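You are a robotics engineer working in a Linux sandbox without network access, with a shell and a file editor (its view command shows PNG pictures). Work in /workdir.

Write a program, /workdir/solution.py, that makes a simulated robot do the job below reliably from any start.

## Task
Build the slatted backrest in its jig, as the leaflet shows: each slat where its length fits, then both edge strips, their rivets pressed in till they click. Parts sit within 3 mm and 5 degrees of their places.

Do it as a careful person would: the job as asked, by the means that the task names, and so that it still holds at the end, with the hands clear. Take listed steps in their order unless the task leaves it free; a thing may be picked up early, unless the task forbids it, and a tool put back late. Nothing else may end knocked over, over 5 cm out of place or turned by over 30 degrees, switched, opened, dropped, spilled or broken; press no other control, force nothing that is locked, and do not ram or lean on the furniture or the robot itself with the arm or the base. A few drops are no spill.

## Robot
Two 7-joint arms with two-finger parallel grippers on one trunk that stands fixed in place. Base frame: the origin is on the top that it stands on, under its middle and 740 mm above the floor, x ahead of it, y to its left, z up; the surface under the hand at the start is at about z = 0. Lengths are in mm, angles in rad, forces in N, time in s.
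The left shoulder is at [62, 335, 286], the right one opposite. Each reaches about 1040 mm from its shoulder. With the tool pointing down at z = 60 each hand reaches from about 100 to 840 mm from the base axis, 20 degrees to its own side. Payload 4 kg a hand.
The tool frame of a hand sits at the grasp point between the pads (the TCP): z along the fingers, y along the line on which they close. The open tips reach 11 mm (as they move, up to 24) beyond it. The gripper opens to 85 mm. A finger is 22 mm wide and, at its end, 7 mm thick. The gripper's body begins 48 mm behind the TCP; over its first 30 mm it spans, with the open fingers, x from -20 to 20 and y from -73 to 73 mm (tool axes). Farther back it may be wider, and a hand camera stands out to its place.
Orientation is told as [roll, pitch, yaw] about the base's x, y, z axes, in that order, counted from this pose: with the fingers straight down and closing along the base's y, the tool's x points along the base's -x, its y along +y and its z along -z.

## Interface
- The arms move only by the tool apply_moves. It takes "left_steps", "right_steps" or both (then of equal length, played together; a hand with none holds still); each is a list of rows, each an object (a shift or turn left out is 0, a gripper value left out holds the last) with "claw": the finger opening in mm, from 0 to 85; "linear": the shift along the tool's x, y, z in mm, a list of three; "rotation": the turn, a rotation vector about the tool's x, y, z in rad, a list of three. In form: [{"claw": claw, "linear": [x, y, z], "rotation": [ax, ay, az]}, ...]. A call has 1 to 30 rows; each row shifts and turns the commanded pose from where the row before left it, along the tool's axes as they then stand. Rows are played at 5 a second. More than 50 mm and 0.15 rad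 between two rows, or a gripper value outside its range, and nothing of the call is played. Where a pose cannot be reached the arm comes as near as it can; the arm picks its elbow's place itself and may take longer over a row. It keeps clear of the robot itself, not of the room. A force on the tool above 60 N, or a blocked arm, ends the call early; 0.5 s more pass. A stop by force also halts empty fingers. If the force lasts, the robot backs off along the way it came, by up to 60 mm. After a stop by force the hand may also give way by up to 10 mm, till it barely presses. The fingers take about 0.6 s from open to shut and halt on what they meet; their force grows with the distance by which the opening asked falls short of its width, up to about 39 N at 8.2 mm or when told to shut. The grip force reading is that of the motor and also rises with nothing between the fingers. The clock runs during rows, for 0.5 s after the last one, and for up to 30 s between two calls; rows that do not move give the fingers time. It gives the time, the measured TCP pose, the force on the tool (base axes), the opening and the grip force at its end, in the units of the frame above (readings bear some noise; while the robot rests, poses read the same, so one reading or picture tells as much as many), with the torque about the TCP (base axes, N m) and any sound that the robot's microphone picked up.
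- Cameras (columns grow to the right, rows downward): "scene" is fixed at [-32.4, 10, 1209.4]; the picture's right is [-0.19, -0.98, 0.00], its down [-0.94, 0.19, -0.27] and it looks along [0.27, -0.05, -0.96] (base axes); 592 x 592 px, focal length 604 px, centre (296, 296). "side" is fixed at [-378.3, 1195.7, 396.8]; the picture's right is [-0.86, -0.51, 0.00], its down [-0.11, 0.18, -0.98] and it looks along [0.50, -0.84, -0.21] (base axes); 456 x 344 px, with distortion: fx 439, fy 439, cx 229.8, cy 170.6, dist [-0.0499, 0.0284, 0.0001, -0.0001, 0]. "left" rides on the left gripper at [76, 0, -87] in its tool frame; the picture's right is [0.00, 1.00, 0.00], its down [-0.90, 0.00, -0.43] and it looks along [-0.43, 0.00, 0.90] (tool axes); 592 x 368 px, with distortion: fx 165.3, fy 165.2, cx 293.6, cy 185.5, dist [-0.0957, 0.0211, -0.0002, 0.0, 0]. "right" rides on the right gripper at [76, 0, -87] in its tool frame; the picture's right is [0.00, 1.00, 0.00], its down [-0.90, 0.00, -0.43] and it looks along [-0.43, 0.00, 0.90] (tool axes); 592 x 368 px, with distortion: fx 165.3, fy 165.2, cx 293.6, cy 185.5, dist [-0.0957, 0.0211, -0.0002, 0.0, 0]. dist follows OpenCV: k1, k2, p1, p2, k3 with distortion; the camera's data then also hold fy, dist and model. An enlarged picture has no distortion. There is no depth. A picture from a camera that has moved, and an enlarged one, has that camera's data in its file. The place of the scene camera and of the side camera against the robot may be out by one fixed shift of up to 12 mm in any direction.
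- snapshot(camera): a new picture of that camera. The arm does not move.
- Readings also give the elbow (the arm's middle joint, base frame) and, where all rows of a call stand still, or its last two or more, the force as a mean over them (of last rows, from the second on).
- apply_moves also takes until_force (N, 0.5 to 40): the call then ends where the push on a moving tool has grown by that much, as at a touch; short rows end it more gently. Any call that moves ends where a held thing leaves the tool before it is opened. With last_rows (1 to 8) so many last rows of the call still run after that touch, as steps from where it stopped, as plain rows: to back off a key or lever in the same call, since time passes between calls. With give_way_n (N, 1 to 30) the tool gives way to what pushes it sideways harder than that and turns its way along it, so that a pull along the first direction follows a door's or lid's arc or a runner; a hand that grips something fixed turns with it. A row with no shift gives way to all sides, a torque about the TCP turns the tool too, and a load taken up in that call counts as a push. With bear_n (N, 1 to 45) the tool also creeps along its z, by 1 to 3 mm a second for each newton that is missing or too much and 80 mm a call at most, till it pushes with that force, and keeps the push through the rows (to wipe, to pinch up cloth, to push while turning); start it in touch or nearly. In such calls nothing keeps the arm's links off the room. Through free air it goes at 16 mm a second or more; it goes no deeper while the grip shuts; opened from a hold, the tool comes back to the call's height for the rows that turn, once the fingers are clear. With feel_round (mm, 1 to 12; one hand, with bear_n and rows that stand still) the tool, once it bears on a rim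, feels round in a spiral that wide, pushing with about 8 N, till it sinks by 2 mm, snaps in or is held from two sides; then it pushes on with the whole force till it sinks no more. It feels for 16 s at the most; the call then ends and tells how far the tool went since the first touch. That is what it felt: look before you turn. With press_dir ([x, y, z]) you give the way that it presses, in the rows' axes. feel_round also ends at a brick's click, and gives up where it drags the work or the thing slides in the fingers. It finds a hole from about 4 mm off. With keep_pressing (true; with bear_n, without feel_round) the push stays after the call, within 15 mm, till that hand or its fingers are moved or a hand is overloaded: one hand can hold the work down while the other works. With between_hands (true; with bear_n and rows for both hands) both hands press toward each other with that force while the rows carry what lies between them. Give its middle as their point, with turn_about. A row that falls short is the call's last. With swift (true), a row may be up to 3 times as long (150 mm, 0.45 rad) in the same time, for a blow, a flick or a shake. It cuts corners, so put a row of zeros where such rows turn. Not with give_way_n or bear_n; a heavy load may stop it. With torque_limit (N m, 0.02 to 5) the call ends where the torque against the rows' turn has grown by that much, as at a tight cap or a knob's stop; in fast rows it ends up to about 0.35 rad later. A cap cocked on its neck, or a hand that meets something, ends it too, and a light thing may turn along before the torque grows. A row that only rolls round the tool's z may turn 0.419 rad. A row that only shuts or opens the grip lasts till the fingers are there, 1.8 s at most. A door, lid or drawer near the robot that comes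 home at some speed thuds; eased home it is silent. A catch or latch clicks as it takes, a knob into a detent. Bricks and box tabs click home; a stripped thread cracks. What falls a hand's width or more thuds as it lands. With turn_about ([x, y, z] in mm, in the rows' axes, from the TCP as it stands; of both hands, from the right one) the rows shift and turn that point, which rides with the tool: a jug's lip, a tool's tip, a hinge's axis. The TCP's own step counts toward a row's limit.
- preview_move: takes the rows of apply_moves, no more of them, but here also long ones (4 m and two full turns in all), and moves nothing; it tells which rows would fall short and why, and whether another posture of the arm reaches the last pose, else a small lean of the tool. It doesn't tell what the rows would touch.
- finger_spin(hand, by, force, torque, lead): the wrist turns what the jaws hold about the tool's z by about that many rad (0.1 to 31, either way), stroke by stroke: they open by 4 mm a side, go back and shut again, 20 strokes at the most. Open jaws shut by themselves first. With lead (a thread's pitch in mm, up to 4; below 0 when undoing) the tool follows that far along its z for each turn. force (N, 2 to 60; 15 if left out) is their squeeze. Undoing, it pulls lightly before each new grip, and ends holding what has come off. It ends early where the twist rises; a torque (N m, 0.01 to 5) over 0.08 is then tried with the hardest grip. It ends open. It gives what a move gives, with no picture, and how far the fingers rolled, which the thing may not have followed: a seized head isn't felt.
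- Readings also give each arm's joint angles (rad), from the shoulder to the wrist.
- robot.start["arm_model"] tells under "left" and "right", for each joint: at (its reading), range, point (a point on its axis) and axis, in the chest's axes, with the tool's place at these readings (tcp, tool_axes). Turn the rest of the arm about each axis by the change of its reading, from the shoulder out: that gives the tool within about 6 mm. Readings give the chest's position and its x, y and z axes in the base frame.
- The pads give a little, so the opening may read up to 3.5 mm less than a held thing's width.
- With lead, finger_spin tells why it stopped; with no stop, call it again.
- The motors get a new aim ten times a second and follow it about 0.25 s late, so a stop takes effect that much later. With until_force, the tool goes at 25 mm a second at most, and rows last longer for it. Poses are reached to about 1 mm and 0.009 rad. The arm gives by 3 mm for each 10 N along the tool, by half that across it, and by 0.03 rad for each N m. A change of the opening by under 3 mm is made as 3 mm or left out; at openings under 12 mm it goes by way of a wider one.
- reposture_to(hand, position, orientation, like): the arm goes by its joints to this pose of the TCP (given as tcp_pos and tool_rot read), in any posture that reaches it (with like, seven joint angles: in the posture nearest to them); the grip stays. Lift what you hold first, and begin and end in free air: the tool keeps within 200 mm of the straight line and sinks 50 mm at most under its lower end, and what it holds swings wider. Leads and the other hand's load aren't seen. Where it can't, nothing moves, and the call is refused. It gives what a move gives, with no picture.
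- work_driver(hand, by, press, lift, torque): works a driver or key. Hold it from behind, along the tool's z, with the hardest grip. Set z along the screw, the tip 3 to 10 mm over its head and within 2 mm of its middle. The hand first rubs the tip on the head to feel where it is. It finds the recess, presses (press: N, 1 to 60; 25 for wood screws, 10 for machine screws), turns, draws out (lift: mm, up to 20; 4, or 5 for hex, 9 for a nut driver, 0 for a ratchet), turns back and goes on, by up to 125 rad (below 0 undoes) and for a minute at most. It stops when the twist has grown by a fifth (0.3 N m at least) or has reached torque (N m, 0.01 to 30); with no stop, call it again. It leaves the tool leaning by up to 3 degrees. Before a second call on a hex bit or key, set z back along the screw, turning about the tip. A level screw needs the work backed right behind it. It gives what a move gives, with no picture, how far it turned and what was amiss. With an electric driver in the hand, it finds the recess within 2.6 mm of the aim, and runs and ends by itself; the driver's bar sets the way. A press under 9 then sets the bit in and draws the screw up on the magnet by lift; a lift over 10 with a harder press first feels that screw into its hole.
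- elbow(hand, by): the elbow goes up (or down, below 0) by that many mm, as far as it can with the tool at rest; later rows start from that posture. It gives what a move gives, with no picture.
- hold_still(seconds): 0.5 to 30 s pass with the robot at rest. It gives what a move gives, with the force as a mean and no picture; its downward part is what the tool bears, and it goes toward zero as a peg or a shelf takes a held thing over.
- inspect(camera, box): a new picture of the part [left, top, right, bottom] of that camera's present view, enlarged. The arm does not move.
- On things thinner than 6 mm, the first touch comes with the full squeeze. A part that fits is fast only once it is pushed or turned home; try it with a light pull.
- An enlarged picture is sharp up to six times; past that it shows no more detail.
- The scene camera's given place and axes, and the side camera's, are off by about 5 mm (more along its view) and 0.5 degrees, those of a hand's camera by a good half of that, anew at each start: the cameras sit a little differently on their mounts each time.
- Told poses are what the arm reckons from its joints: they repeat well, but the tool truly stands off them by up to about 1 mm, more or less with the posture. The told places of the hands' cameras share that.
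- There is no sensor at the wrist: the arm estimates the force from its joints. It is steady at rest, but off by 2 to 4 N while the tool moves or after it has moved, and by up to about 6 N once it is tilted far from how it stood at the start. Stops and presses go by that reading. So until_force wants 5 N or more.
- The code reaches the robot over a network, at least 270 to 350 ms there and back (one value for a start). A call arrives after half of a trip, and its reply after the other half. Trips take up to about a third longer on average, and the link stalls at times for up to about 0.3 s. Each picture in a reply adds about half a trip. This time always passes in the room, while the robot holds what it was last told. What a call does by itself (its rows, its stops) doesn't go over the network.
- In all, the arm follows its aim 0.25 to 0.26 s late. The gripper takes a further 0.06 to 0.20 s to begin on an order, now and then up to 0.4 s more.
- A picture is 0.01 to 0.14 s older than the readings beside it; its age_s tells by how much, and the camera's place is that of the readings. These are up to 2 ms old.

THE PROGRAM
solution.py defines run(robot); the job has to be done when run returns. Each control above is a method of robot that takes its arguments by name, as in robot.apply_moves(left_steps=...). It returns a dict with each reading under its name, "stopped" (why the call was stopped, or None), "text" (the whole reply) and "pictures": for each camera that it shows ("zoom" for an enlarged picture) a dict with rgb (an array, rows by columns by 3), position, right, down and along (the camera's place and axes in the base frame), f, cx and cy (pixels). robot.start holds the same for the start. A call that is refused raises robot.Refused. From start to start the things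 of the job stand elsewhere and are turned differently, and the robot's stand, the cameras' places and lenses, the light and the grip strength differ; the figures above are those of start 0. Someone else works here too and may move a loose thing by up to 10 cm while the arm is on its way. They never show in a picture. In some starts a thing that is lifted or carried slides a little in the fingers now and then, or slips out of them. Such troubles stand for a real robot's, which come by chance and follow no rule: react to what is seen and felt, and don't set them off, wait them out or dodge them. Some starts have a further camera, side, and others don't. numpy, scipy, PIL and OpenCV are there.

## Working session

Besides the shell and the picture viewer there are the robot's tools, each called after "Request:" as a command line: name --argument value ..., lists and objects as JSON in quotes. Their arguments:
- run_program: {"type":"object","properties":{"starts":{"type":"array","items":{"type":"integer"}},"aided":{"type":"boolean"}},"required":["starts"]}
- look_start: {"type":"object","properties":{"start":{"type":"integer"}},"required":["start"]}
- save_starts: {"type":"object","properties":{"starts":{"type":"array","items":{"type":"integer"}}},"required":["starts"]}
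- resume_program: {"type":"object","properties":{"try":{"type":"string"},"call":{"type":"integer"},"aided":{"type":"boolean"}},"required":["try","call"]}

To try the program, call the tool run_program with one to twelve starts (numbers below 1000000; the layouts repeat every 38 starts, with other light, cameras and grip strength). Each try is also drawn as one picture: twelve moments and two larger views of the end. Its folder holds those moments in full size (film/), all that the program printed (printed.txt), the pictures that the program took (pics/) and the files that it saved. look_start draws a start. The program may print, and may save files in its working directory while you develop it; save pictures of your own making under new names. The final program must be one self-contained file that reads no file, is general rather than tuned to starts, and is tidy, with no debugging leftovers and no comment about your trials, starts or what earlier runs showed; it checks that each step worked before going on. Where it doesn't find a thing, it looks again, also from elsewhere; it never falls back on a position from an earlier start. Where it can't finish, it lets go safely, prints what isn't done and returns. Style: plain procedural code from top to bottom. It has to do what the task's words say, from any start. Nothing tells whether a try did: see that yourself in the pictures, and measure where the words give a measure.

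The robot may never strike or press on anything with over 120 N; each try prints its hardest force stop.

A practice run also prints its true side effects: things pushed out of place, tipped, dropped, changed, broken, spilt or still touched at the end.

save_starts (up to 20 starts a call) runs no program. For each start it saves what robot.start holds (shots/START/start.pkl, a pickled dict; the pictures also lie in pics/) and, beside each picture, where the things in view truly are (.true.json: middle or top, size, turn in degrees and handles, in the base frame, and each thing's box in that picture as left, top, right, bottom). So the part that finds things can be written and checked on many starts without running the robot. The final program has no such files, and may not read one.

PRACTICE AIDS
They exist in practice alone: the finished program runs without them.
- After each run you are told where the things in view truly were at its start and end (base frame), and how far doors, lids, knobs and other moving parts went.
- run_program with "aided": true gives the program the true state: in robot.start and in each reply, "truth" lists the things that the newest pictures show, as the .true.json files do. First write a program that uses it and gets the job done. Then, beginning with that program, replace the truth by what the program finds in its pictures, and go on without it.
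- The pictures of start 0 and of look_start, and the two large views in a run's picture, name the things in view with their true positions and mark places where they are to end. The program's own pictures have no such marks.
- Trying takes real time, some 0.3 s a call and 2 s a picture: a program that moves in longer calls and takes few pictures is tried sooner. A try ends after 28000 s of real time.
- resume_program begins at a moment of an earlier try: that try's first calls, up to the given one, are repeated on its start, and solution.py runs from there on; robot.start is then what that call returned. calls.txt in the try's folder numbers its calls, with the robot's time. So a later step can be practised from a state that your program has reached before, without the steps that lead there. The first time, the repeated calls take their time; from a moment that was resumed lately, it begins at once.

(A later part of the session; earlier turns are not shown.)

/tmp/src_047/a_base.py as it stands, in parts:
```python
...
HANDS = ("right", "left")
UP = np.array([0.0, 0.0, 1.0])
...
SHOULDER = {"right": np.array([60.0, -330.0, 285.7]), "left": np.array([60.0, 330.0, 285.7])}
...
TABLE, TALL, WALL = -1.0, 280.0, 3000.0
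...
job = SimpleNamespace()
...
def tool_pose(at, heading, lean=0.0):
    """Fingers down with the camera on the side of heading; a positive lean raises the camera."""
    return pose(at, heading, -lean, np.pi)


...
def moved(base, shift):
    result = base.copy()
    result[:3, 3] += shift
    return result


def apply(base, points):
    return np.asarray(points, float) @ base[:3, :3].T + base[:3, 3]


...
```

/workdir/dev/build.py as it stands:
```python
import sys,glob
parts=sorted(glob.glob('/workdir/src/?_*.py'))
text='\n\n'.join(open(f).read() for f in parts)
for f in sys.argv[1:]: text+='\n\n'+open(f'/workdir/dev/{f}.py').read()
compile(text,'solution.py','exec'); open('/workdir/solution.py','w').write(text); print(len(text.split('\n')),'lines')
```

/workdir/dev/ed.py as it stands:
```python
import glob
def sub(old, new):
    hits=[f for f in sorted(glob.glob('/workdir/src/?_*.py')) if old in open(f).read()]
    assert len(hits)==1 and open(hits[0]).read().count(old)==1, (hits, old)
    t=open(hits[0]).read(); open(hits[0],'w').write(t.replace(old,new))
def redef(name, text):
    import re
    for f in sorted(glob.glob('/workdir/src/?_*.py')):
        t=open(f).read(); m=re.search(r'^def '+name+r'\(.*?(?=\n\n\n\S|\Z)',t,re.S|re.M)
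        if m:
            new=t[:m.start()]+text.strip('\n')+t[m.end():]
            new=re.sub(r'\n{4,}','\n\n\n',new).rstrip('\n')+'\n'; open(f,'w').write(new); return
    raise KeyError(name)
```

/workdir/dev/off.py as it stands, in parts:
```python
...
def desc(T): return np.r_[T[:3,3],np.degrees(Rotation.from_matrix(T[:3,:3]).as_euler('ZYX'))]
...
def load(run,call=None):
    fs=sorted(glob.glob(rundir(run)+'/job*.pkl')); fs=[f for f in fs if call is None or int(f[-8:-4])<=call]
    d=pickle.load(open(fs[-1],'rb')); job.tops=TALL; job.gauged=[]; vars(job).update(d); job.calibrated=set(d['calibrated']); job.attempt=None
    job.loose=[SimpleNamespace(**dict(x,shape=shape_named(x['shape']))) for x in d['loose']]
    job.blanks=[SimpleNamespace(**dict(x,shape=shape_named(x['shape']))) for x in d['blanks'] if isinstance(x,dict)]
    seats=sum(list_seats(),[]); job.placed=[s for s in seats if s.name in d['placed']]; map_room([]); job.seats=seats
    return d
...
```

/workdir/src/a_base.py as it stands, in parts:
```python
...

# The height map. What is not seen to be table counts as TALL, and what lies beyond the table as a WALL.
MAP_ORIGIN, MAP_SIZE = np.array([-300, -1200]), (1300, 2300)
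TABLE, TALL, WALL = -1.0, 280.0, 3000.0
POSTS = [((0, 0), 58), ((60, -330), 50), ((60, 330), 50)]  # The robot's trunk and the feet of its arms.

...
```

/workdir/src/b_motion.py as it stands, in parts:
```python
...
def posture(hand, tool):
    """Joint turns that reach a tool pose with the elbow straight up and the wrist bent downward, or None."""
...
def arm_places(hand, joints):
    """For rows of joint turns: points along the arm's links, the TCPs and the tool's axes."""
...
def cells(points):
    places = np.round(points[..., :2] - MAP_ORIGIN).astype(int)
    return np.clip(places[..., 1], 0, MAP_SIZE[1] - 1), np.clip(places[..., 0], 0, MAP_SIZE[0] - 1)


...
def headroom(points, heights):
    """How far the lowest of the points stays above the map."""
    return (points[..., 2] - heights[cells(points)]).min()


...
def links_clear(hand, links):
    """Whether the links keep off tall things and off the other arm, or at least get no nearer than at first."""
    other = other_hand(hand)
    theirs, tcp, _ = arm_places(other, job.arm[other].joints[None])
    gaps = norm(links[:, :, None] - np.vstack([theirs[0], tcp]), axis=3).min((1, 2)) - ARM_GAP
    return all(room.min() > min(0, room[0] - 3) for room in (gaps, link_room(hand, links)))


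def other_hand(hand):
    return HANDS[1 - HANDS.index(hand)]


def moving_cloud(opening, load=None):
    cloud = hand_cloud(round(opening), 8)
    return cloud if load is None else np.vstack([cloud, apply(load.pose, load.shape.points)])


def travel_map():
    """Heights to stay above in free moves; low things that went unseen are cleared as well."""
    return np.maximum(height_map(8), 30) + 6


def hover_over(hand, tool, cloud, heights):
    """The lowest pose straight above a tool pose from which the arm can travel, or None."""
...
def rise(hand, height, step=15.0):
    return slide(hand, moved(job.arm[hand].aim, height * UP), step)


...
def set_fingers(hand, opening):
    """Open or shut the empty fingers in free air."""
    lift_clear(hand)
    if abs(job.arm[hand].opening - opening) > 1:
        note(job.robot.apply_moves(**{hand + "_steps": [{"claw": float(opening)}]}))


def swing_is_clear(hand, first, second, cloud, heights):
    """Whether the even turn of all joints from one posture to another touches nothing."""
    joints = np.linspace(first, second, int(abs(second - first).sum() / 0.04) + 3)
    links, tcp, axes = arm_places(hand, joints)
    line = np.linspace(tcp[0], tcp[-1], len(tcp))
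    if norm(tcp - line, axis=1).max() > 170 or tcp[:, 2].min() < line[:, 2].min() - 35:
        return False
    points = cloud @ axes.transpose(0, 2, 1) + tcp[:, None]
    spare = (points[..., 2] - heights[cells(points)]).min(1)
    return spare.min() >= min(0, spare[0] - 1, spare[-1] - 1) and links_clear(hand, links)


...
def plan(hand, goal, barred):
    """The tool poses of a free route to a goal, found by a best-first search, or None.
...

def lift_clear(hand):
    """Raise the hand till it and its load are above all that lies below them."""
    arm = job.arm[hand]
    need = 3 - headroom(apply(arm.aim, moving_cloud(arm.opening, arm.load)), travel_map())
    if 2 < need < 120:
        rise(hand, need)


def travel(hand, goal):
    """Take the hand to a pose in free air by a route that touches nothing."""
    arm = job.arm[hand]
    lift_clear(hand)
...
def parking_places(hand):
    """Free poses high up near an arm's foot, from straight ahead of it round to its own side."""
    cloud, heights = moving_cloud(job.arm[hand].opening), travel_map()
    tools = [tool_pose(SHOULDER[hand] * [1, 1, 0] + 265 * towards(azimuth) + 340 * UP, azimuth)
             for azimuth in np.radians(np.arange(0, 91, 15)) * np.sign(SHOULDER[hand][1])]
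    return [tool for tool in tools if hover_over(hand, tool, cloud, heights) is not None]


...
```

```bash
cd /workdir; n=$(grep -n 'was stopped on its way' runs/050_start173/log.txt | head -1 | cut -d: -f1); sed -n "$((n-22)),$((n+22))p" runs/050_start173/log.txt | cut -c1-260; ls runs/050_start173 | grep -v '^p[0-9]\|^state' | tr '\n' ' '
```

```text
  plan right [array([404., -89., 130., -55.,   0., 180.]), array([ 427., -183.,   77.,  -72.,   36.,  180.])] 0.2
    fit rivet pics [141] [ 423.17 -173.19   59.96 -123.64   89.22  -49.23] moved [-0.25 -0.22  2.48 -0.45 -0.31  0.  ] 0.99/1.00
    fit strip pics [141] [ 311.42 -191.38   23.81   10.2     0.01    0.01] moved [-0.69 -0.6   0.   -0.1   0.01  0.01] 0.74/1.00
    fit rivet pics [142] [ 415.72 -173.95   65.71  135.06   89.67 -150.63] moved [ 0.1   0.43  0.33 -0.21  0.49 -0.  ] 1.00/1.00
    fit strip pics [142] [ 311.65 -191.35   23.81   10.21    0.02    0.  ] moved [-0.45 -0.62 -0.   -0.09  0.02  0.  ] 0.80/1.00
   reply 745.3 ["stopped in row 8 (right hand): the force on the tool changed by as much as was asked; the commanded pose now lies on the row's line, as far along as the tool got"]
   touch True [ 418.6 -182.6   69.3] [-0.4 -2.6  0.5]
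    fit rivet pics [143] [ 415.83 -173.53   51.9   -43.24   89.4    31.04] moved [-0.19 -0.23  0.39  0.17 -0.25 -0.  ] 1.00/1.00
    fit strip pics [143] [ 311.7  -191.23   23.81   10.2     0.01    0.01] moved [-0.38 -0.5   0.   -0.1   0.01  0.01] 0.74/1.00
   touch False [ 426.2 -182.5   58.2] [-1.5 -2.3  3.6]
    fit rivet pics [144] [ 422.07 -171.84   36.6    97.03   88.8    97.03] moved [ 0.7  -0.5  -0.74  1.19  0.15  0.  ] 0.83/1.00
    fit rivet pics [144] [ 422.13 -171.73   39.89 -124.95   87.25 -124.95] moved [ 0.4  -0.39 -0.67 -2.26  1.58 -0.03] 0.54/1.00
    fit rivet pics [144] [ 422.76 -171.29   42.94  -85.93   88.85  -85.93] moved [ 0.35  0.05 -0.04 -1.15 -0.08  0.  ] 0.34/1.00
== rivet 2 pic 145 call 440 t 754.5
  plan left [array([400., 330., 340.,  -0.,   0., 180.]), array([ 184., -250.,   91., -158.,  -17., -180.])] 0.1
 look left pic 145 [ 183.8  -250.4    90.9  -157.48  -17.07  179.71] [-1.17  0.87 -0.06  1.27 -0.3   1.01  1.7 ] cpu 0.5 t 767.7
 look left pic 146 [ 216.1  -182.4   110.7   179.89    0.    179.89] [-1.27  0.72 -0.01  1.46  0.01  0.96  1.87] cpu 0.3 t 770.5
examined rivet [ 146.28 -269.03    7.77  154.78   -0.42   -0.4 ] 0.97/1.00 cpu 1.4
  plan left [array([ 195.,  -68.,   90., -178.,    0., -180.]), array([ 142., -261.,   64., -115.,  -32.,  180.])] 0.2
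    fit rivet pics [147] [ 145.53 -269.23    8.06  153.93   -0.6    -0.39] moved [ 0.59  0.49  0.29 -0.85 -0.17  0.  ] 0.95/1.00
took rivet left cost 3.5/3.5 [ 142.49 -260.84   25.88 -115.22  -31.51  180.  ] open 35 width 24.4 36.1 t 786.6
   reply 792.4 ['stopped (left hand): the force on the tool passed its limit at 68 N (the readings are from after the stop); the commanded pose is now the measured one']
!! travel Setback: the arm was stopped on its way pic 148 t 792.4
!! set_down Setback: the arm was stopped on its way pic 148 t 792.4
!!!! rivet 2 the arm was stopped on its way pic 148 t 792.4
  plan left [array([142.,  78.,  90., -72.,   0., 180.]), array([525., 150.,  65.,  90.,   0., 180.])] 0.2
set down left cost 5.1/5.1 [525.   150.    25.53  90.     0.   180.  ] open 0 [518.04 145.41   7.84   0.21  -0.25 -31.8 ] cpu 2.0 t 813.3
== rivet 2 pic 148 call 461 t 813.3
  plan left [array([ 449.,  173.,  130.,   68.,    0., -180.]), array([  83., -124.,  110.,  -67.,    0.,  180.])] 0.1
 look left pic 148 [  83.1  -124.5   109.9   -67.3     0.29 -180.  ] [-1.5   0.58 -0.02  1.76  0.01  0.81 -0.35] cpu 0.3 t 820.3
 look left pic 149 [144.3  -63.3  110.2  -67.3    0.23 179.83] [-1.33  0.49 -0.03  1.94  0.01  0.72 -0.19] cpu 0.2 t 822.7
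examined rivet [ 113.79 -194.34    7.9  -160.99   -3.06    0.71] 0.99/1.00 cpu 1.1
    fit rivet pics [150] [ 112.96 -193.33    6.78 -161.12   -2.03    0.71] moved [ 0.39 -1.24 -1.12 -0.14  1.03 -0.  ] 0.96/1.00
took rivet left cost 2.0/2.0 [ 119.98 -192.2    26.27 -160.99  -31.51 -180.  ] open 26 width 14.8 35.6 t 840.6
  plan left [array([ 214.,   27.,   90., -153.,    0., -180.]), array([465., 180.,  67.,  30., -11., 180.])] 0.2
set down left cost 3.5/4.0 [465.   180.    27.11  30.   -11.46 180.  ] open 0 [464.46 180.12   8.7   30.    17.05   0.71] cpu 2.2 t 862.1
== rivet 2 pic 151 call 479 t 862.1
 look left pic 151 [ -19.7  -124.9   110.1   -45.01   -0.29  180.  ] [-1.74  0.59 -0.01  1.74  0.02  0.81 -0.97] cpu 0.3 t 866.4
 look left pic 152 [  66.8  -124.7   109.3   -44.9    -0.23  179.94] [-1.54  0.58 -0.02  1.77  0.02  0.79 -0.79] cpu 0.3 t 868.9
examined rivet [  35.13 -177.61    7.91  165.36   -3.34   -0.07] 0.99/1.00 cpu 1.1
    fit rivet pics [153] [  35.41 -177.67    6.98  164.84   -3.81   -0.04] moved [-0.35 -0.   -0.92 -0.52 -0.48  0.  ] 1.00/1.00
took rivet left cost 3.4/3.5 [  31.34 -172.38   26.07   52.86   17.19  180.  ] open 35 width 24.4 35.4 t 888.8
  plan left [array([273.,  65.,  90.,  39.,   0., 180.]), array([375., 240.,  64.,   0.,   0., 180.])] 0.1
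   reply 901.5 ["stopped in row 8 (left hand): the force on the tool changed by as much as was asked; the commanded pose now lies on the row's line, as far along as the tool got"]
set down left cost 4.8/5.0 [375.   240.    24.89   0.     0.   180.  ] open 0 [377.79 233.92   8.87 112.71   3.02 -16.06] cpu 2.6 t 905.5
calls.txt film film.png fits.pkl job0037.pkl job0074.pkl job0106.pkl job0134.pkl job0167.pkl job0194.pkl job0219.pkl job0262.pkl job0298.pkl job0316.pkl job0350.pkl job0373.pkl job0390.pkl job0410.pkl job0440.pkl job0461.pkl job0479.pkl job0500.pkl job0533.pkl job0555.pkl job0585.pkl job0602.pkl job0638.pkl job0655.pkl job0668.pkl job0680.pkl job0692.pkl log.txt pics printed.txt room.png solution.py 
```

View /workdir/runs/050_start173/film.png

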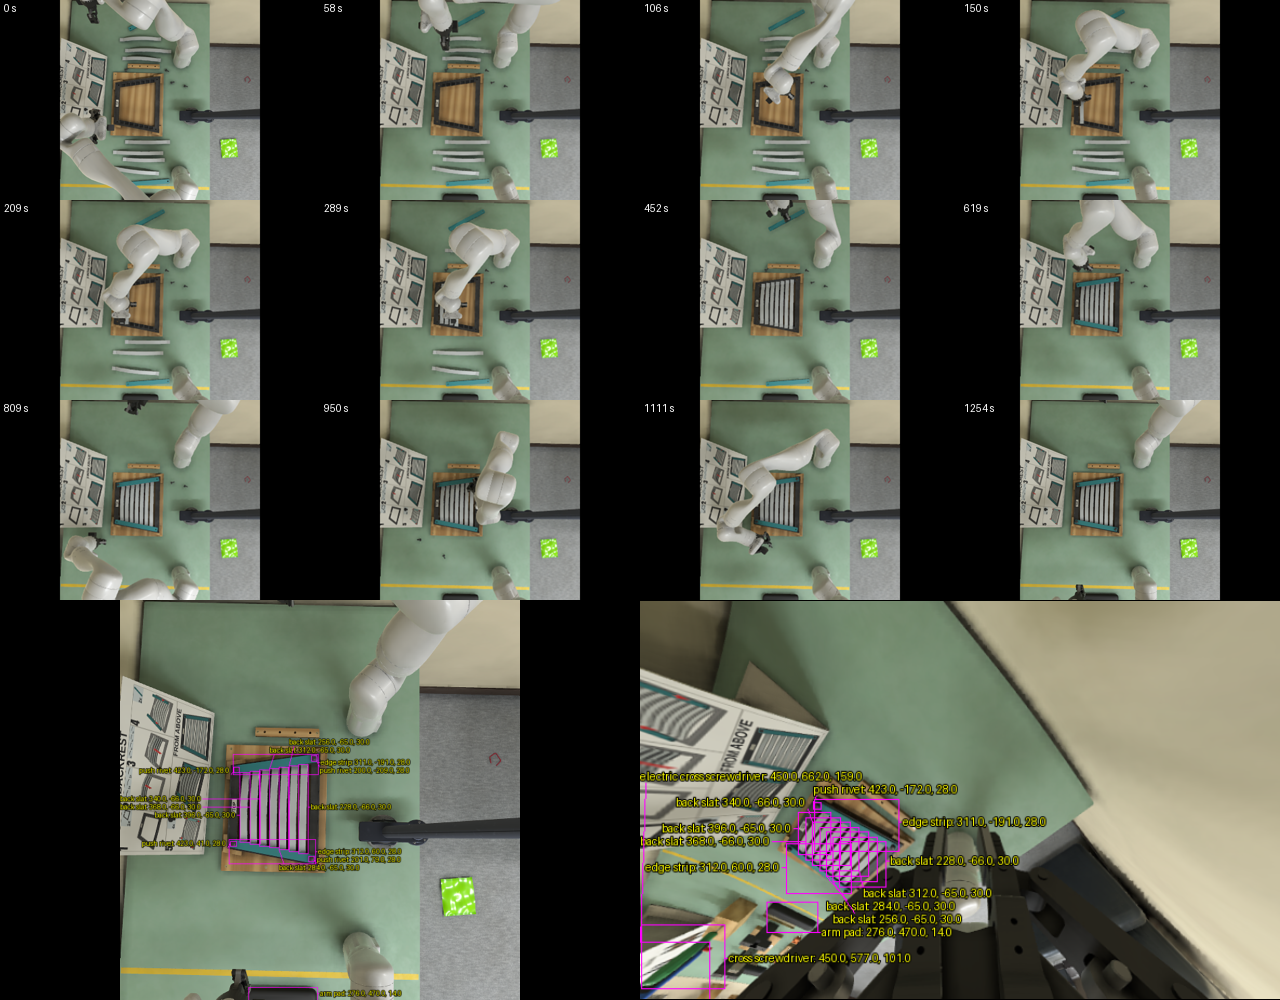

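```bash
cd /workdir; awk '$2>783 && $2<815' runs/050_start173/calls.txt | cut -c1-420; cat > /tmp/t3.py <<'EOF'
exec(open('dev/off.py').read())
run='050_start173'
d=load(run,440)
for h in HANDS: print(h, desc(job.arm[h].tool), job.arm[h].joints)
d=load(run,461)
for h in HANDS: print(h, desc(job.arm[h].tool), job.arm[h].joints)
for s in job.setbacks: print(s.hand, desc(s.tool))
EOF
python /tmp/t3.py
```

```text
452 785.1 s apply_moves
453 786.6 s apply_moves
454 792.4 s reposture_to
455 793.7 s apply_moves
456 800.3 s reposture_to
457 806.9 s reposture_to
458 809.3 s apply_moves
459 810.7 s apply_moves
460 811.8 s apply_moves
461 813.3 s apply_moves
right [ 428.   -190.7    79.3   -71.77   35.52 -179.03] [-0.09  0.7   0.    1.95  0.76  0.9   0.58]
left [247.3  517.6  340.1   44.78  -0.11 180.  ] [ 0.75 -0.11  0.03  1.85  0.    1.4   0.  ]
right [ 289.5  -462.5   340.1   -30.      0.    179.83] [-0.49 -0.11 -0.03  1.85 -0.01  1.4   0.  ]
left [525.  149.7  62.1  90.1   0.  180. ] [-0.38  0.73  0.03  1.65 -0.02  0.76 -1.92]
left [465.   180.    25.53  90.     0.   180.  ]
left [525.   150.    25.53  90.     0.   180.  ]
```

```bash
cd /workdir; python dev/resume.py 050_start173 440; cat > dev/x10.py <<'EOF'
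_note2 = note
def note(reply):
    before = {h: (getattr(job.arm[h], 'tool', None), getattr(job.arm[h], 'joints', None)) for h in HANDS}
    r = _note2(reply)
    if reply.get('stopped') and 'passed its limit' in reply['stopped']:
        print(reply['text'])
        for h in HANDS: print(h, 'before', desc(before[h][0]), before[h][1], 'after', desc(job.arm[h].tool), job.arm[h].joints, job.arm[h].force)
        print('goal', desc(_goal[0]), posture('left', _goal[0]))
        for c in ('scene', 'side', 'left', 'right'):
            try: job.robot.snapshot(camera=c)
            except Exception as e: print(c, e)
        raise SystemExit
    return r
_goal = [None]
_travel2 = travel
def travel(hand, goal):
    _goal[0] = goal; _travel2(hand, goal)
_sd = set_down
def set_down(hand):
    _sd(hand); print('no stop'); raise SystemExit
EOF
python dev/build.py hooks _state x10
```

```text
resume at call 439
14099 bytes; placed ['slat 1', 'slat 2', 'slat 3', 'slat 4', 'slat 5', 'slat 6', 'slat 7', 'strip 1', 'strip 2', 'rivet 1']
2262 lines
```

Request:
resume_program --try "050_start173" --call 439

```text
start 173: the program ran to its end; ended at 811 s after 22 calls; force stops 0; side effects: none; picture: runs/051_start173/film.png
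truly, at the start (base frame, mm): back slat middle [246.0, 153.0, 14.0], turned 1.0 degrees; back slat middle [298.0, 214.0, 14.0], turned 0.0 degrees; back slat middle [265.0, 252.0, 14.0], turned 0.0 degrees; back slat middle [310.0, 315.0, 14.0], turned -5.0 degrees; back slat middle [295.0, -333.0, 14.0], turned -1.0 degrees; back slat middle [257.0, -385.0, 14.0], turned 0.0 degrees; back slat middle [306.0, -456.0, 14.0], turned 2.0 degrees; edge strip middle [238.0, 378.0, 4.0], turned -85.0 degrees; edge strip middle [272.0, -579.0, 4.0], turned 121.0 degrees; push rivet middle [108.0, -197.0, 8.0], turned -53.0 degrees; push rivet middle [29.0, -176.0, 8.0], turned -86.0 degrees; push rivet middle [381.0, -268.0, 8.0], turned -38.0 degrees; push rivet middle [141.0, -267.0, 8.0], turned -98.0 degrees; leaflet middle [603.0, -138.0, 133.0], turned -91.0 degrees; backrest frame middle [311.0, -65.0, 19.0], turned -90.0 degrees
truly, at the end (base frame, mm): back slat middle [312.0, -65.0, 30.0], turned 90.0 degrees; back slat middle [227.0, -65.0, 30.0], turned 90.0 degrees; back slat middle [368.0, -65.0, 30.0], turned 90.0 degrees; back slat middle [284.0, -65.0, 30.0], turned -90.0 degrees; back slat middle [396.0, -64.0, 30.0], turned -90.0 degrees; back slat middle [256.0, -65.0, 30.0], turned 90.0 degrees; back slat middle [340.0, -65.0, 30.0], turned 90.0 degrees; edge strip middle [311.0, 60.0, 28.0], turned -100.0 degrees; edge strip middle [311.0, -190.0, 28.0], turned 100.0 degrees; push rivet middle [108.0, -197.0, 8.0], turned -53.0 degrees; push rivet middle [29.0, -176.0, 8.0], turned -86.0 degrees; push rivet middle [422.0, -171.0, 30.0], turned -73.0 degrees; push rivet middle [464.0, 172.0, 8.0], turned 99.0 degrees; backrest frame middle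 [311.0, -65.0, 19.0], turned -90.0 degrees; leaflet middle [603.0, -138.0, 133.0], turned -91.0 degrees; arm pad middle [276.0, 470.0, 14.0], turned -90.0 degrees
no stop
events  clicks 0 48 s real 5 cpu
```

```bash
cd /workdir; grep -v '^    fit' runs/051_start173/log.txt | cut -c1-220 | head; cat > solution.py <<'EOF'
def run(robot):
    print(robot.start["text"])
    for c in ("scene", "side", "left", "right"):
        try:
            robot.snapshot(camera=c)
        except Exception as e:
            print(c, e)
EOF
```

```text
== rivet 2 pic 145 call 440 t 756.0
  plan left [array([400., 330., 340.,  -0.,   0., 180.]), array([ 184., -250.,   91., -158.,  -17., -180.])] 0.1
 look left pic 145 [ 183.   -250.     90.8  -157.6   -17.02  179.89] [-1.18  0.87 -0.05  1.28 -0.3   1.01  1.7 ] cpu 0.5 t 768.6
 look left pic 146 [ 216.8  -182.4   110.2   179.83   -0.11 -179.89] [-1.27  0.72  0.    1.46 -0.    0.95  1.88] cpu 0.3 t 771.5
examined rivet [ 146.71 -269.04    7.83  154.52   -1.51   -0.41] 0.96/1.00 cpu 1.3
  plan left [array([ 190.,  -69.,  130., -179.,    0., -180.]), array([ 143., -260.,   64., -115.,  -32., -180.])] 0.1
took rivet left cost 3.4/3.4 [ 143.42 -259.64   25.67 -115.48  -31.51 -180.  ] open 35 width 24.1 35.9 t 789.5
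  plan left [array([198., -67.,  90., -71.,   0., 180.]), array([465., 180.,  65.,  90.,   0., 180.])] 0.1
set down left cost 5.1/5.1 [465.   180.    26.02  90.     0.   180.  ] open 0 [457.82 176.43   7.99   0.49  -1.18 -31.65] cpu 1.6 t 810.6
```

Request:
resume_program --try "050_start173" --call 454

```text
start 173: the program ran to its end; ended at 795 s after 4 calls; force stops 1, the hardest at 68 N; side effects: br rivet3 is still touched; picture: runs/052_start173/film.png
truly, at the start (base frame, mm): back slat middle [246.0, 153.0, 14.0], turned 1.0 degrees; back slat middle [298.0, 214.0, 14.0], turned 0.0 degrees; back slat middle [265.0, 252.0, 14.0], turned 0.0 degrees; back slat middle [310.0, 315.0, 14.0], turned -5.0 degrees; back slat middle [295.0, -333.0, 14.0], turned -1.0 degrees; back slat middle [257.0, -385.0, 14.0], turned 0.0 degrees; back slat middle [306.0, -456.0, 14.0], turned 2.0 degrees; edge strip middle [238.0, 378.0, 4.0], turned -85.0 degrees; edge strip middle [272.0, -579.0, 4.0], turned 121.0 degrees; push rivet middle [108.0, -197.0, 8.0], turned -53.0 degrees; push rivet middle [29.0, -176.0, 8.0], turned -86.0 degrees; push rivet middle [381.0, -268.0, 8.0], turned -38.0 degrees; push rivet middle [141.0, -267.0, 8.0], turned -98.0 degrees; leaflet middle [603.0, -138.0, 133.0], turned -91.0 degrees; backrest frame middle [311.0, -65.0, 19.0], turned -90.0 degrees
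truly, at the end (base frame, mm): back slat middle [312.0, -65.0, 30.0], turned 90.0 degrees; back slat middle [227.0, -65.0, 30.0], turned 90.0 degrees; back slat middle [368.0, -65.0, 30.0], turned 90.0 degrees; back slat middle [284.0, -65.0, 30.0], turned -90.0 degrees; back slat middle [396.0, -64.0, 30.0], turned -90.0 degrees; back slat middle [256.0, -65.0, 30.0], turned 90.0 degrees; back slat middle [340.0, -65.0, 30.0], turned 90.0 degrees; edge strip middle [311.0, 60.0, 28.0], turned -100.0 degrees; edge strip middle [311.0, -190.0, 28.0], turned 100.0 degrees; push rivet middle [108.0, -197.0, 8.0], turned -53.0 degrees; push rivet middle [29.0, -176.0, 8.0], turned -86.0 degrees; push rivet middle [422.0, -171.0, 30.0], turned -73.0 degrees; push rivet middle [179.0, -250.0, 18.0], turned -99.0 degrees; backrest frame middle [311.0, -65.0, 19.0], turned -90.0 degrees; leaflet middle [603.0, -138.0, 133.0], turned -91.0 degrees
time_s: 792.4
left_tcp_pos: [180.1, -244.9, 36.8]
left_tool_rot: [0.051, 0.494, 1.602]
left_contact_force: [-3.6, 1.6, 1.9]
left_wrist_torque: [-0.38, -0.36, 0.32]
left_gripper_width: 24.4
left_grasp_force: 35.8
left_joint angles: [1.162, 0.792, -0.162, 1.854, -1.04, 0.08, 1.325]
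left_elbow: [183.9, 58.1, 581.9]
right_tcp_pos: [289.6, -462.5, 340.2]
right_tool_rot: [0.003, 0.002, 2.618]
right_contact_force: [-1.7, -0.4, 1.0]
right_wrist_torque: [0.1, -0.21, -0.15]
right_gripper_width: 22.6
right_grasp_force: 0.1
right_joint angles: [-0.494, -0.108, 0.026, 1.854, 0.005, 1.396, -0.003]
right_elbow: [17.9, -312.9, 704.2]
chest position: [0.3, 0.2, 285.8]
chest axes: [[1.0, 0.0001, 0.0], [-0.0001, 1.0, 0.0], [0.0, 0.0, 1.0]]
stops so far: 1, the hardest at 68 N
stopped (left hand): the force on the tool passed its limit at 68 N (the readings are from after the stop); the commanded pose is now the measured one
```

Request:
resume_program --try "050_start173" --call 453

```text
start 173: the program ran to its end; ended at 789 s after 4 calls; force stops 0; side effects: br rivet3 is still touched; picture: runs/053_start173/film.png
truly, at the start (base frame, mm): back slat middle [246.0, 153.0, 14.0], turned 1.0 degrees; back slat middle [298.0, 214.0, 14.0], turned 0.0 degrees; back slat middle [265.0, 252.0, 14.0], turned 0.0 degrees; back slat middle [310.0, 315.0, 14.0], turned -5.0 degrees; back slat middle [295.0, -333.0, 14.0], turned -1.0 degrees; back slat middle [257.0, -385.0, 14.0], turned 0.0 degrees; back slat middle [306.0, -456.0, 14.0], turned 2.0 degrees; edge strip middle [238.0, 378.0, 4.0], turned -85.0 degrees; edge strip middle [272.0, -579.0, 4.0], turned 121.0 degrees; push rivet middle [108.0, -197.0, 8.0], turned -53.0 degrees; push rivet middle [29.0, -176.0, 8.0], turned -86.0 degrees; push rivet middle [381.0, -268.0, 8.0], turned -38.0 degrees; push rivet middle [141.0, -267.0, 8.0], turned -98.0 degrees; leaflet middle [603.0, -138.0, 133.0], turned -91.0 degrees; backrest frame middle [311.0, -65.0, 19.0],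 turned -90.0 degrees
truly, at the end (base frame, mm): back slat middle [312.0, -65.0, 30.0], turned 90.0 degrees; back slat middle [227.0, -65.0, 30.0], turned 90.0 degrees; back slat middle [368.0, -65.0, 30.0], turned 90.0 degrees; back slat middle [284.0, -65.0, 30.0], turned -90.0 degrees; back slat middle [396.0, -64.0, 30.0], turned -90.0 degrees; back slat middle [256.0, -65.0, 30.0], turned 90.0 degrees; back slat middle [340.0, -65.0, 30.0], turned 90.0 degrees; edge strip middle [311.0, 60.0, 28.0], turned -100.0 degrees; edge strip middle [311.0, -190.0, 28.0], turned 100.0 degrees; push rivet middle [108.0, -197.0, 8.0], turned -53.0 degrees; push rivet middle [29.0, -176.0, 8.0], turned -86.0 degrees; push rivet middle [422.0, -171.0, 30.0], turned -73.0 degrees; push rivet middle [139.0, -266.0, 7.0], turned -146.0 degrees; backrest frame middle [311.0, -65.0, 19.0], turned -90.0 degrees
time_s: 786.6
left_tcp_pos: [141.8, -260.7, 26.1]
left_tool_rot: [-0.004, 0.55, 1.119]
left_contact_force: [0.5, -0.4, 3.9]
left_mean force: [0.64, -0.46, 3.62]
left_wrist_torque: [0.27, -0.09, 0.03]
left_gripper_width: 24.4
left_grasp_force: 35.6
left_joint angles: [1.178, 0.853, -0.094, 1.778, -1.239, 0.328, 1.955]
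left_elbow: [186.0, 38.8, 563.0]
right_tcp_pos: [289.3, -462.6, 340.2]
right_tool_rot: [0.004, 0.002, 2.618]
right_contact_force: [-1.8, -0.2, 0.9]
right_mean force: [-1.66, -0.08, 0.83]
right_wrist_torque: [0.07, -0.23, -0.14]
right_gripper_width: 22.6
right_grasp_force: 0.2
right_joint angles: [-0.496, -0.108, 0.026, 1.854, 0.005, 1.396, -0.003]
right_elbow: [18.1, -312.8, 703.8]
left joints allow a turn about the tool's z of: [3.316, -5.061]
chest position: [0.2, 0.1, 285.8]
chest axes: [[1.0, 0.0, 0.0], [0.0, 1.0, 0.0], [0.0, 0.0, 1.0]]
```

```bash
cd /workdir; sed -n 1,150p src/d_find.py
```

```text
# ---------------------------------------------------------------------------------- looking round

def cheapest(options, judge):
    """The option with the least sum of its own cost and the judge's; the judge's None rules it out."""
    best, least = None, np.inf
    for option in sorted(options, key=lambda option: option.cost):
        if option.cost >= least:
            break
        extra = judge(option, least - option.cost)
        if extra is not None and option.cost + extra < least:
            best = option
            best.total = least = option.cost + extra
    return best


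def look(points, height, hands=HANDS, wish=lambda tool, eye: 0.0, showing=None):
    """Take a camera above some points and photograph them, or others. wish gives each pose a further cost."""
    points = np.atleast_2d(points)
    centre = points.mean(0)
    slants = [np.zeros(3)] + [size * towards(k * np.pi / 4) for size in (0.22, 0.45, 0.7) for k in range(8)]
    options = []
    for heading, lean in itertools.product(np.arange(16) * np.pi / 8, (0, 0.3, -0.3, 0.6, -0.6)):
        upright = tool_pose((0, 0, 0), heading, lean)
        for slant in slants:
            eye = centre + height * (UP + slant)
            x, y, z = ((points - eye) @ upright[:3, :3]).T
            if (x > -0.45 * z).all() and (x < 0.3 * z).all() and (abs(y) < 1.2 * z).all():
                tool = moved(upright, eye - upright[:3, :3] @ CAMERA_AT)
                cost = 3 * norm(slant) + 0.5 * abs(lean) + wish(tool, eye)
                options += [SimpleNamespace(cost=cost, hand=hand, tool=tool) for hand in hands]
    heights = travel_map()

    def judge(option, allowed):
        arm, joints = job.arm[option.hand], posture(option.hand, option.tool)
        if joints is None:
            return None
        cost = strain(joints) + 0.3 * abs(joints - arm.joints).max() + setbacks_at(option.hand, option.tool)
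        cloud = moving_cloud(arm.opening)
        if cost < allowed and headroom(apply(option.tool, cloud), heights) > 3:
            return None if hover_over(option.hand, option.tool, cloud, heights) is None else cost
        return None

    for _ in range(3):
        view = cheapest(options, judge)
        if view is None:
            break
        try:
            travel(view.hand, view.tool)
            return photograph(view.hand, points if showing is None else showing)
        except Setback:
            job.setbacks.append(view)
    raise Setback("no camera gets a view there")


def setbacks_at(hand, tool):
    """A cost for poses like those at which something went wrong before."""
    return sum(2.5 for old in job.setbacks if old.hand == hand and norm(old.tool[:3, 3] - tool[:3, 3]) < 30
               and norm(old.tool[:3, :3] - tool[:3, :3]) < 0.5)


def look_twice(points, height, showing=None):
    """Two pictures of some points from directions that differ enough to tell heights."""
    first = look(points, height, job.calibrated, showing=showing)
    before = first.told[:3, 3]
    second = look(points, height, [first.hand],
                  lambda tool, eye: 30 * max(0, 0.42 - norm(eye - before) / height), showing)
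    return [first, second]


def from_above(picture, image, z):
    """An image laid on a 4 mm grid of the map, as if all that it shows lay at the height z."""
    xs, ys = np.meshgrid(*(start + np.arange(0, size, 4) for start, size in zip(MAP_ORIGIN, MAP_SIZE)))
    places = project(picture, np.dstack([xs, ys, np.full(xs.shape, z)]))
    return sample((image * picture.open).astype(np.float32), places)


def map_room(pictures):
    """Mark as obstacles all places where neither table nor a known part has been seen."""
    for picture in pictures:
        seen = (from_above(picture, picture.colours["table"], 0) > 0.6).astype(np.uint8)
        job.table |= cv2.morphologyEx(seen, cv2.MORPH_OPEN, disc(2))
    job.table |= (part_heights(10)[::4, ::4] > 0).astype(np.uint8)
    labels, _ = ndimage.label(cv2.morphologyEx(job.table, cv2.MORPH_CLOSE, disc(4)))
    sizes = np.bincount(labels.ravel())
    free = (labels > 0) & (sizes[labels] > 0.15 * sizes[1:].max())
    inside = np.vstack([np.argwhere(free)[:, ::-1]]
                       + [(place[:2] + ring(150, 16)[:, :2] - MAP_ORIGIN) / 4 for place in job.stands])
    inside = fill(np.zeros_like(job.table), np.vstack([inside, inside * [0, 1]])) > 0
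    # Obstacles may lean back a little from their foot, as a leaflet on its stand does.
    depth = np.cumsum(~free, 1)
    depth -= np.maximum.accumulate(depth * free, 1)
    room = np.where(inside, np.where(free, TABLE, np.minimum(20 + 16 * depth, job.tops)), WALL).astype(np.float32)
    for place, radius in POSTS:
        fill(room, (ring(radius, 16)[:, :2] + place - MAP_ORIGIN) / 4, TALL)
    job.room, job.room_for_links = (
        cv2.resize(cv2.dilate(room, disc(margin / 4)), MAP_SIZE, interpolation=cv2.INTER_NEAREST)
        for margin in (8, LINK_RADIUS + 4))


def gauge_obstacles(point):
    """Look at a point from all sides. Obstacles near it end below the lines along which the table is seen."""
    near = fill(np.zeros_like(job.table), (ring(220, 16) + point - [*MAP_ORIGIN, 0])[:, :2] / 4)
    for side in ring(300, 8):
        with contextlib.suppress(Setback):
            picture = look(point, 427, job.calibrated, lambda tool, eye: norm((eye - point - side)[:2]) / 25,
                           point + ring(260, 8))
            clear = np.maximum(picture.colours["table"], 1 - uncovered(picture, job.loose))
            for z in (*range(20, 100, 8), 120, 160, 200):
                seen = cv2.morphologyEx(near & (from_above(picture, clear, z) > 0.6), cv2.MORPH_OPEN, disc(1))
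                job.tops = np.minimum(job.tops, np.where(seen, z, TALL))
            map_room([picture])


def scan_table(x, height):
    """Pictures of the table in bands across the robot's reach, taken from about the line at x."""
    ys = MAP_ORIGIN[1] + np.flatnonzero((job.room[:, 400:900] < 0).any(1))
    low, high = np.clip((-900, 700) if job.frame is None else job.frame[1, 3] + np.array([-520, 440]),
                        ys.min() + 110, ys.max() - 110)
    pictures = []
    for y in np.linspace(low, high, 2 + int((high - low) / 195)):
        try:
            pictures.append(look([[x - 350, y, 0], [x + 350, y, 0]], height, [HANDS[int(y > 0)]]))
        except Setback:
            continue
        map_room(pictures[-1:])
    return pictures


# ------------------------------------------------------------------------ the frame and the cameras

def find_frame(pictures):
    """Search the pictures for the grey trapezoid with the jig's wood inside it."""
    seen = np.maximum(sum(from_above(picture, 1, FRAME_HEIGHT) for picture in pictures), 1)
    grey = sum(from_above(p, p.colours["dark"] + p.colours["slat"], FRAME_HEIGHT) for p in pictures) / seen
    wood = sum(from_above(p, p.colours["wood"], FRAME_HEIGHT) for p in pictures) / seen
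    matches = []
    for heading in np.radians(np.arange(0, 360, 3)):
        outer, inner, middle = (fill(np.zeros((121, 121), np.float32),
                                     60 + apply(pose(heading=heading), frame_outline(inset, 0))[:, :2] / 4)
                                for inset in (2, 24, 45))
        band = outer - inner
        score = cv2.filter2D(grey, -1, band / band.sum()) + cv2.filter2D(wood, -1, middle / middle.sum())
        _, best, _, place = cv2.minMaxLoc(score)
        matches.append((best, heading, place))
    score, heading, place = max(matches)
    guess = pose([*(MAP_ORIGIN + 4 * np.array(place)), FRAME_HEIGHT], heading)
    nearest = min(pictures, key=lambda picture: norm(picture.told[:3, 3] - guess[:3, 3]))
    return locate([nearest], FRAME, guess, (6, 6, 3, 1e-3, 1e-3, 0.03), 10).pose if score > 1.4 else None
```

```bash
cd /workdir; cat > /tmp/fix.py <<'EOF'
exec(open('/workdir/dev/ed.py').read())
sub('''TABLE, TALL, WALL = -1.0, 280.0, 3000.0
''', '''TABLE, LOW, TALL, WALL = -1.0, 80.0, 280.0, 3000.0
''')
sub('''# The height map. What is not seen to be table counts as TALL, and what lies beyond the table as a WALL.
''', '''# The height map. The work stays LOW. What is not seen to be table counts as TALL, and what lies beyond as a WALL.
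''')
sub('''    spare = (points[..., 2] - heights[cells(points)]).min(1)
    return spare.min() >= min(0, spare[0] - 1, spare[-1] - 1) and links_clear(hand, links)
''', '''    # A hand that starts just inside the margin round something may get out of it, but hardly deeper in.
    under = heights[cells(points)]
    spare = (points[..., 2] - np.minimum(under, LOW)).min(1)
    grazing = ((under > LOW) & (points[..., 2] < under)).sum(1)
    return (spare.min() >= min(0, spare[0] - 1) and grazing.max() <= grazing[0] + 25 * (grazing[0] > 0)
            and links_clear(hand, links))
''')
redef('lift_clear', '''
def lift_clear(hand):
    """Raise the hand and its load above all that lies below them, or, right beside a tall thing, above the low ones."""
    arm = job.arm[hand]
    points, heights = apply(arm.aim, moving_cloud(arm.opening, arm.load)), travel_map()
    need = 3 - headroom(points, heights)
    if need > 120:
        need = 3 - headroom(points, np.minimum(heights, LOW))
    if need > 2:
        rise(hand, need)
''')
EOF
python /tmp/fix.py; awk 'length>120{print FILENAME": "FNR}' src/*.py
cat > /tmp/t4.py <<'EOF'
exec(open('dev/off.py').read())
import time
new_swing=swing_is_clear
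def old_swing(hand, first, second, cloud, heights):
    joints = np.linspace(first, second, int(abs(second - first).sum() / 0.04) + 3)
    links, tcp, axes = arm_places(hand, joints)
    line = np.linspace(tcp[0], tcp[-1], len(tcp))
    if norm(tcp - line, axis=1).max() > 170 or tcp[:, 2].min() < line[:, 2].min() - 35: return False
    points = cloud @ axes.transpose(0, 2, 1) + tcp[:, None]
    spare = (points[..., 2] - heights[cells(points)]).min(1)
    return spare.min() >= min(0, spare[0] - 1, spare[-1] - 1) and links_clear(hand, links)
run,call=sys.argv[1],int(sys.argv[2]); load(run,call); rng=np.random.default_rng(1)
H=travel_map(); cloud=moving_cloud(25); n=0; res=[]; t0=time.time()
while n<60 and time.time()-t0<400:
    hand=HANDS[rng.integers(2)]; o=other_hand(hand)
    job.arm[o].tool=parking_places(o)[2]; job.arm[o].joints=posture(o,job.arm[o].tool)
    tool=tool_pose((rng.uniform(0,750),rng.uniform(-800,600),26),rng.uniform(-3.14,3.14),rng.choice([0,0.3,-0.3,0.55,-0.55,0.8]))
    if posture(hand,tool) is None or hover_over(hand,tool,cloud,H) is None: continue
    tool=moved(tool,np.r_[rng.normal(0,3,2),0]); pts=apply(tool,cloud)
    need=3-headroom(pts,H)
    if need<=120: continue
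    need2=3-headroom(pts,np.minimum(H,LOW)); tool=moved(tool,need2*UP)
    if posture(hand,tool) is None: continue
    arm=job.arm[hand]; arm.tool=arm.aim=tool; arm.joints=posture(hand,tool); arm.opening=25; arm.load=None
    while True:
        goal=tool_pose((rng.uniform(150,600),rng.uniform(-500,400),26),rng.uniform(-3.14,3.14))
        goal=hover_over(hand,goal,cloud,H)
        if goal is not None and links_clear(hand,arm_places(hand,np.array([posture(hand,moved(goal,0*UP))]*2))[0]) and np.sign(goal[1,3])==np.sign(SHOULDER[hand][1]): break
    n+=1; r=[]
    for swing_is_clear in (old_swing,new_swing):
        p=plan(hand,goal,[]); r.append(None if p is None else len(p))
    res.append(r)
    if None in r: print(hand,desc(tool),round(need),round(need2),r)
print(n,'old fails',sum(r[0] is None for r in res),'new fails',sum(r[1] is None for r in res), 'legs',np.mean([r for r in res if None not in r],0))
EOF
python /tmp/t4.py 050_start173 440 > /tmp/o1.txt 2>&1 & python /tmp/t4.py 047_start141 300 > /tmp/o2.txt 2>&1; wait; cat /tmp/o1.txt /tmp/o2.txt
```

```text
4 old fails 0 new fails 0 legs [1.25 2.  ]
right [ 652.73 -701.26   65.06   18.44  -17.19  180.  ] 194 39 [3, None]
9 old fails 0 new fails 1 legs [1.62 1.88]
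```

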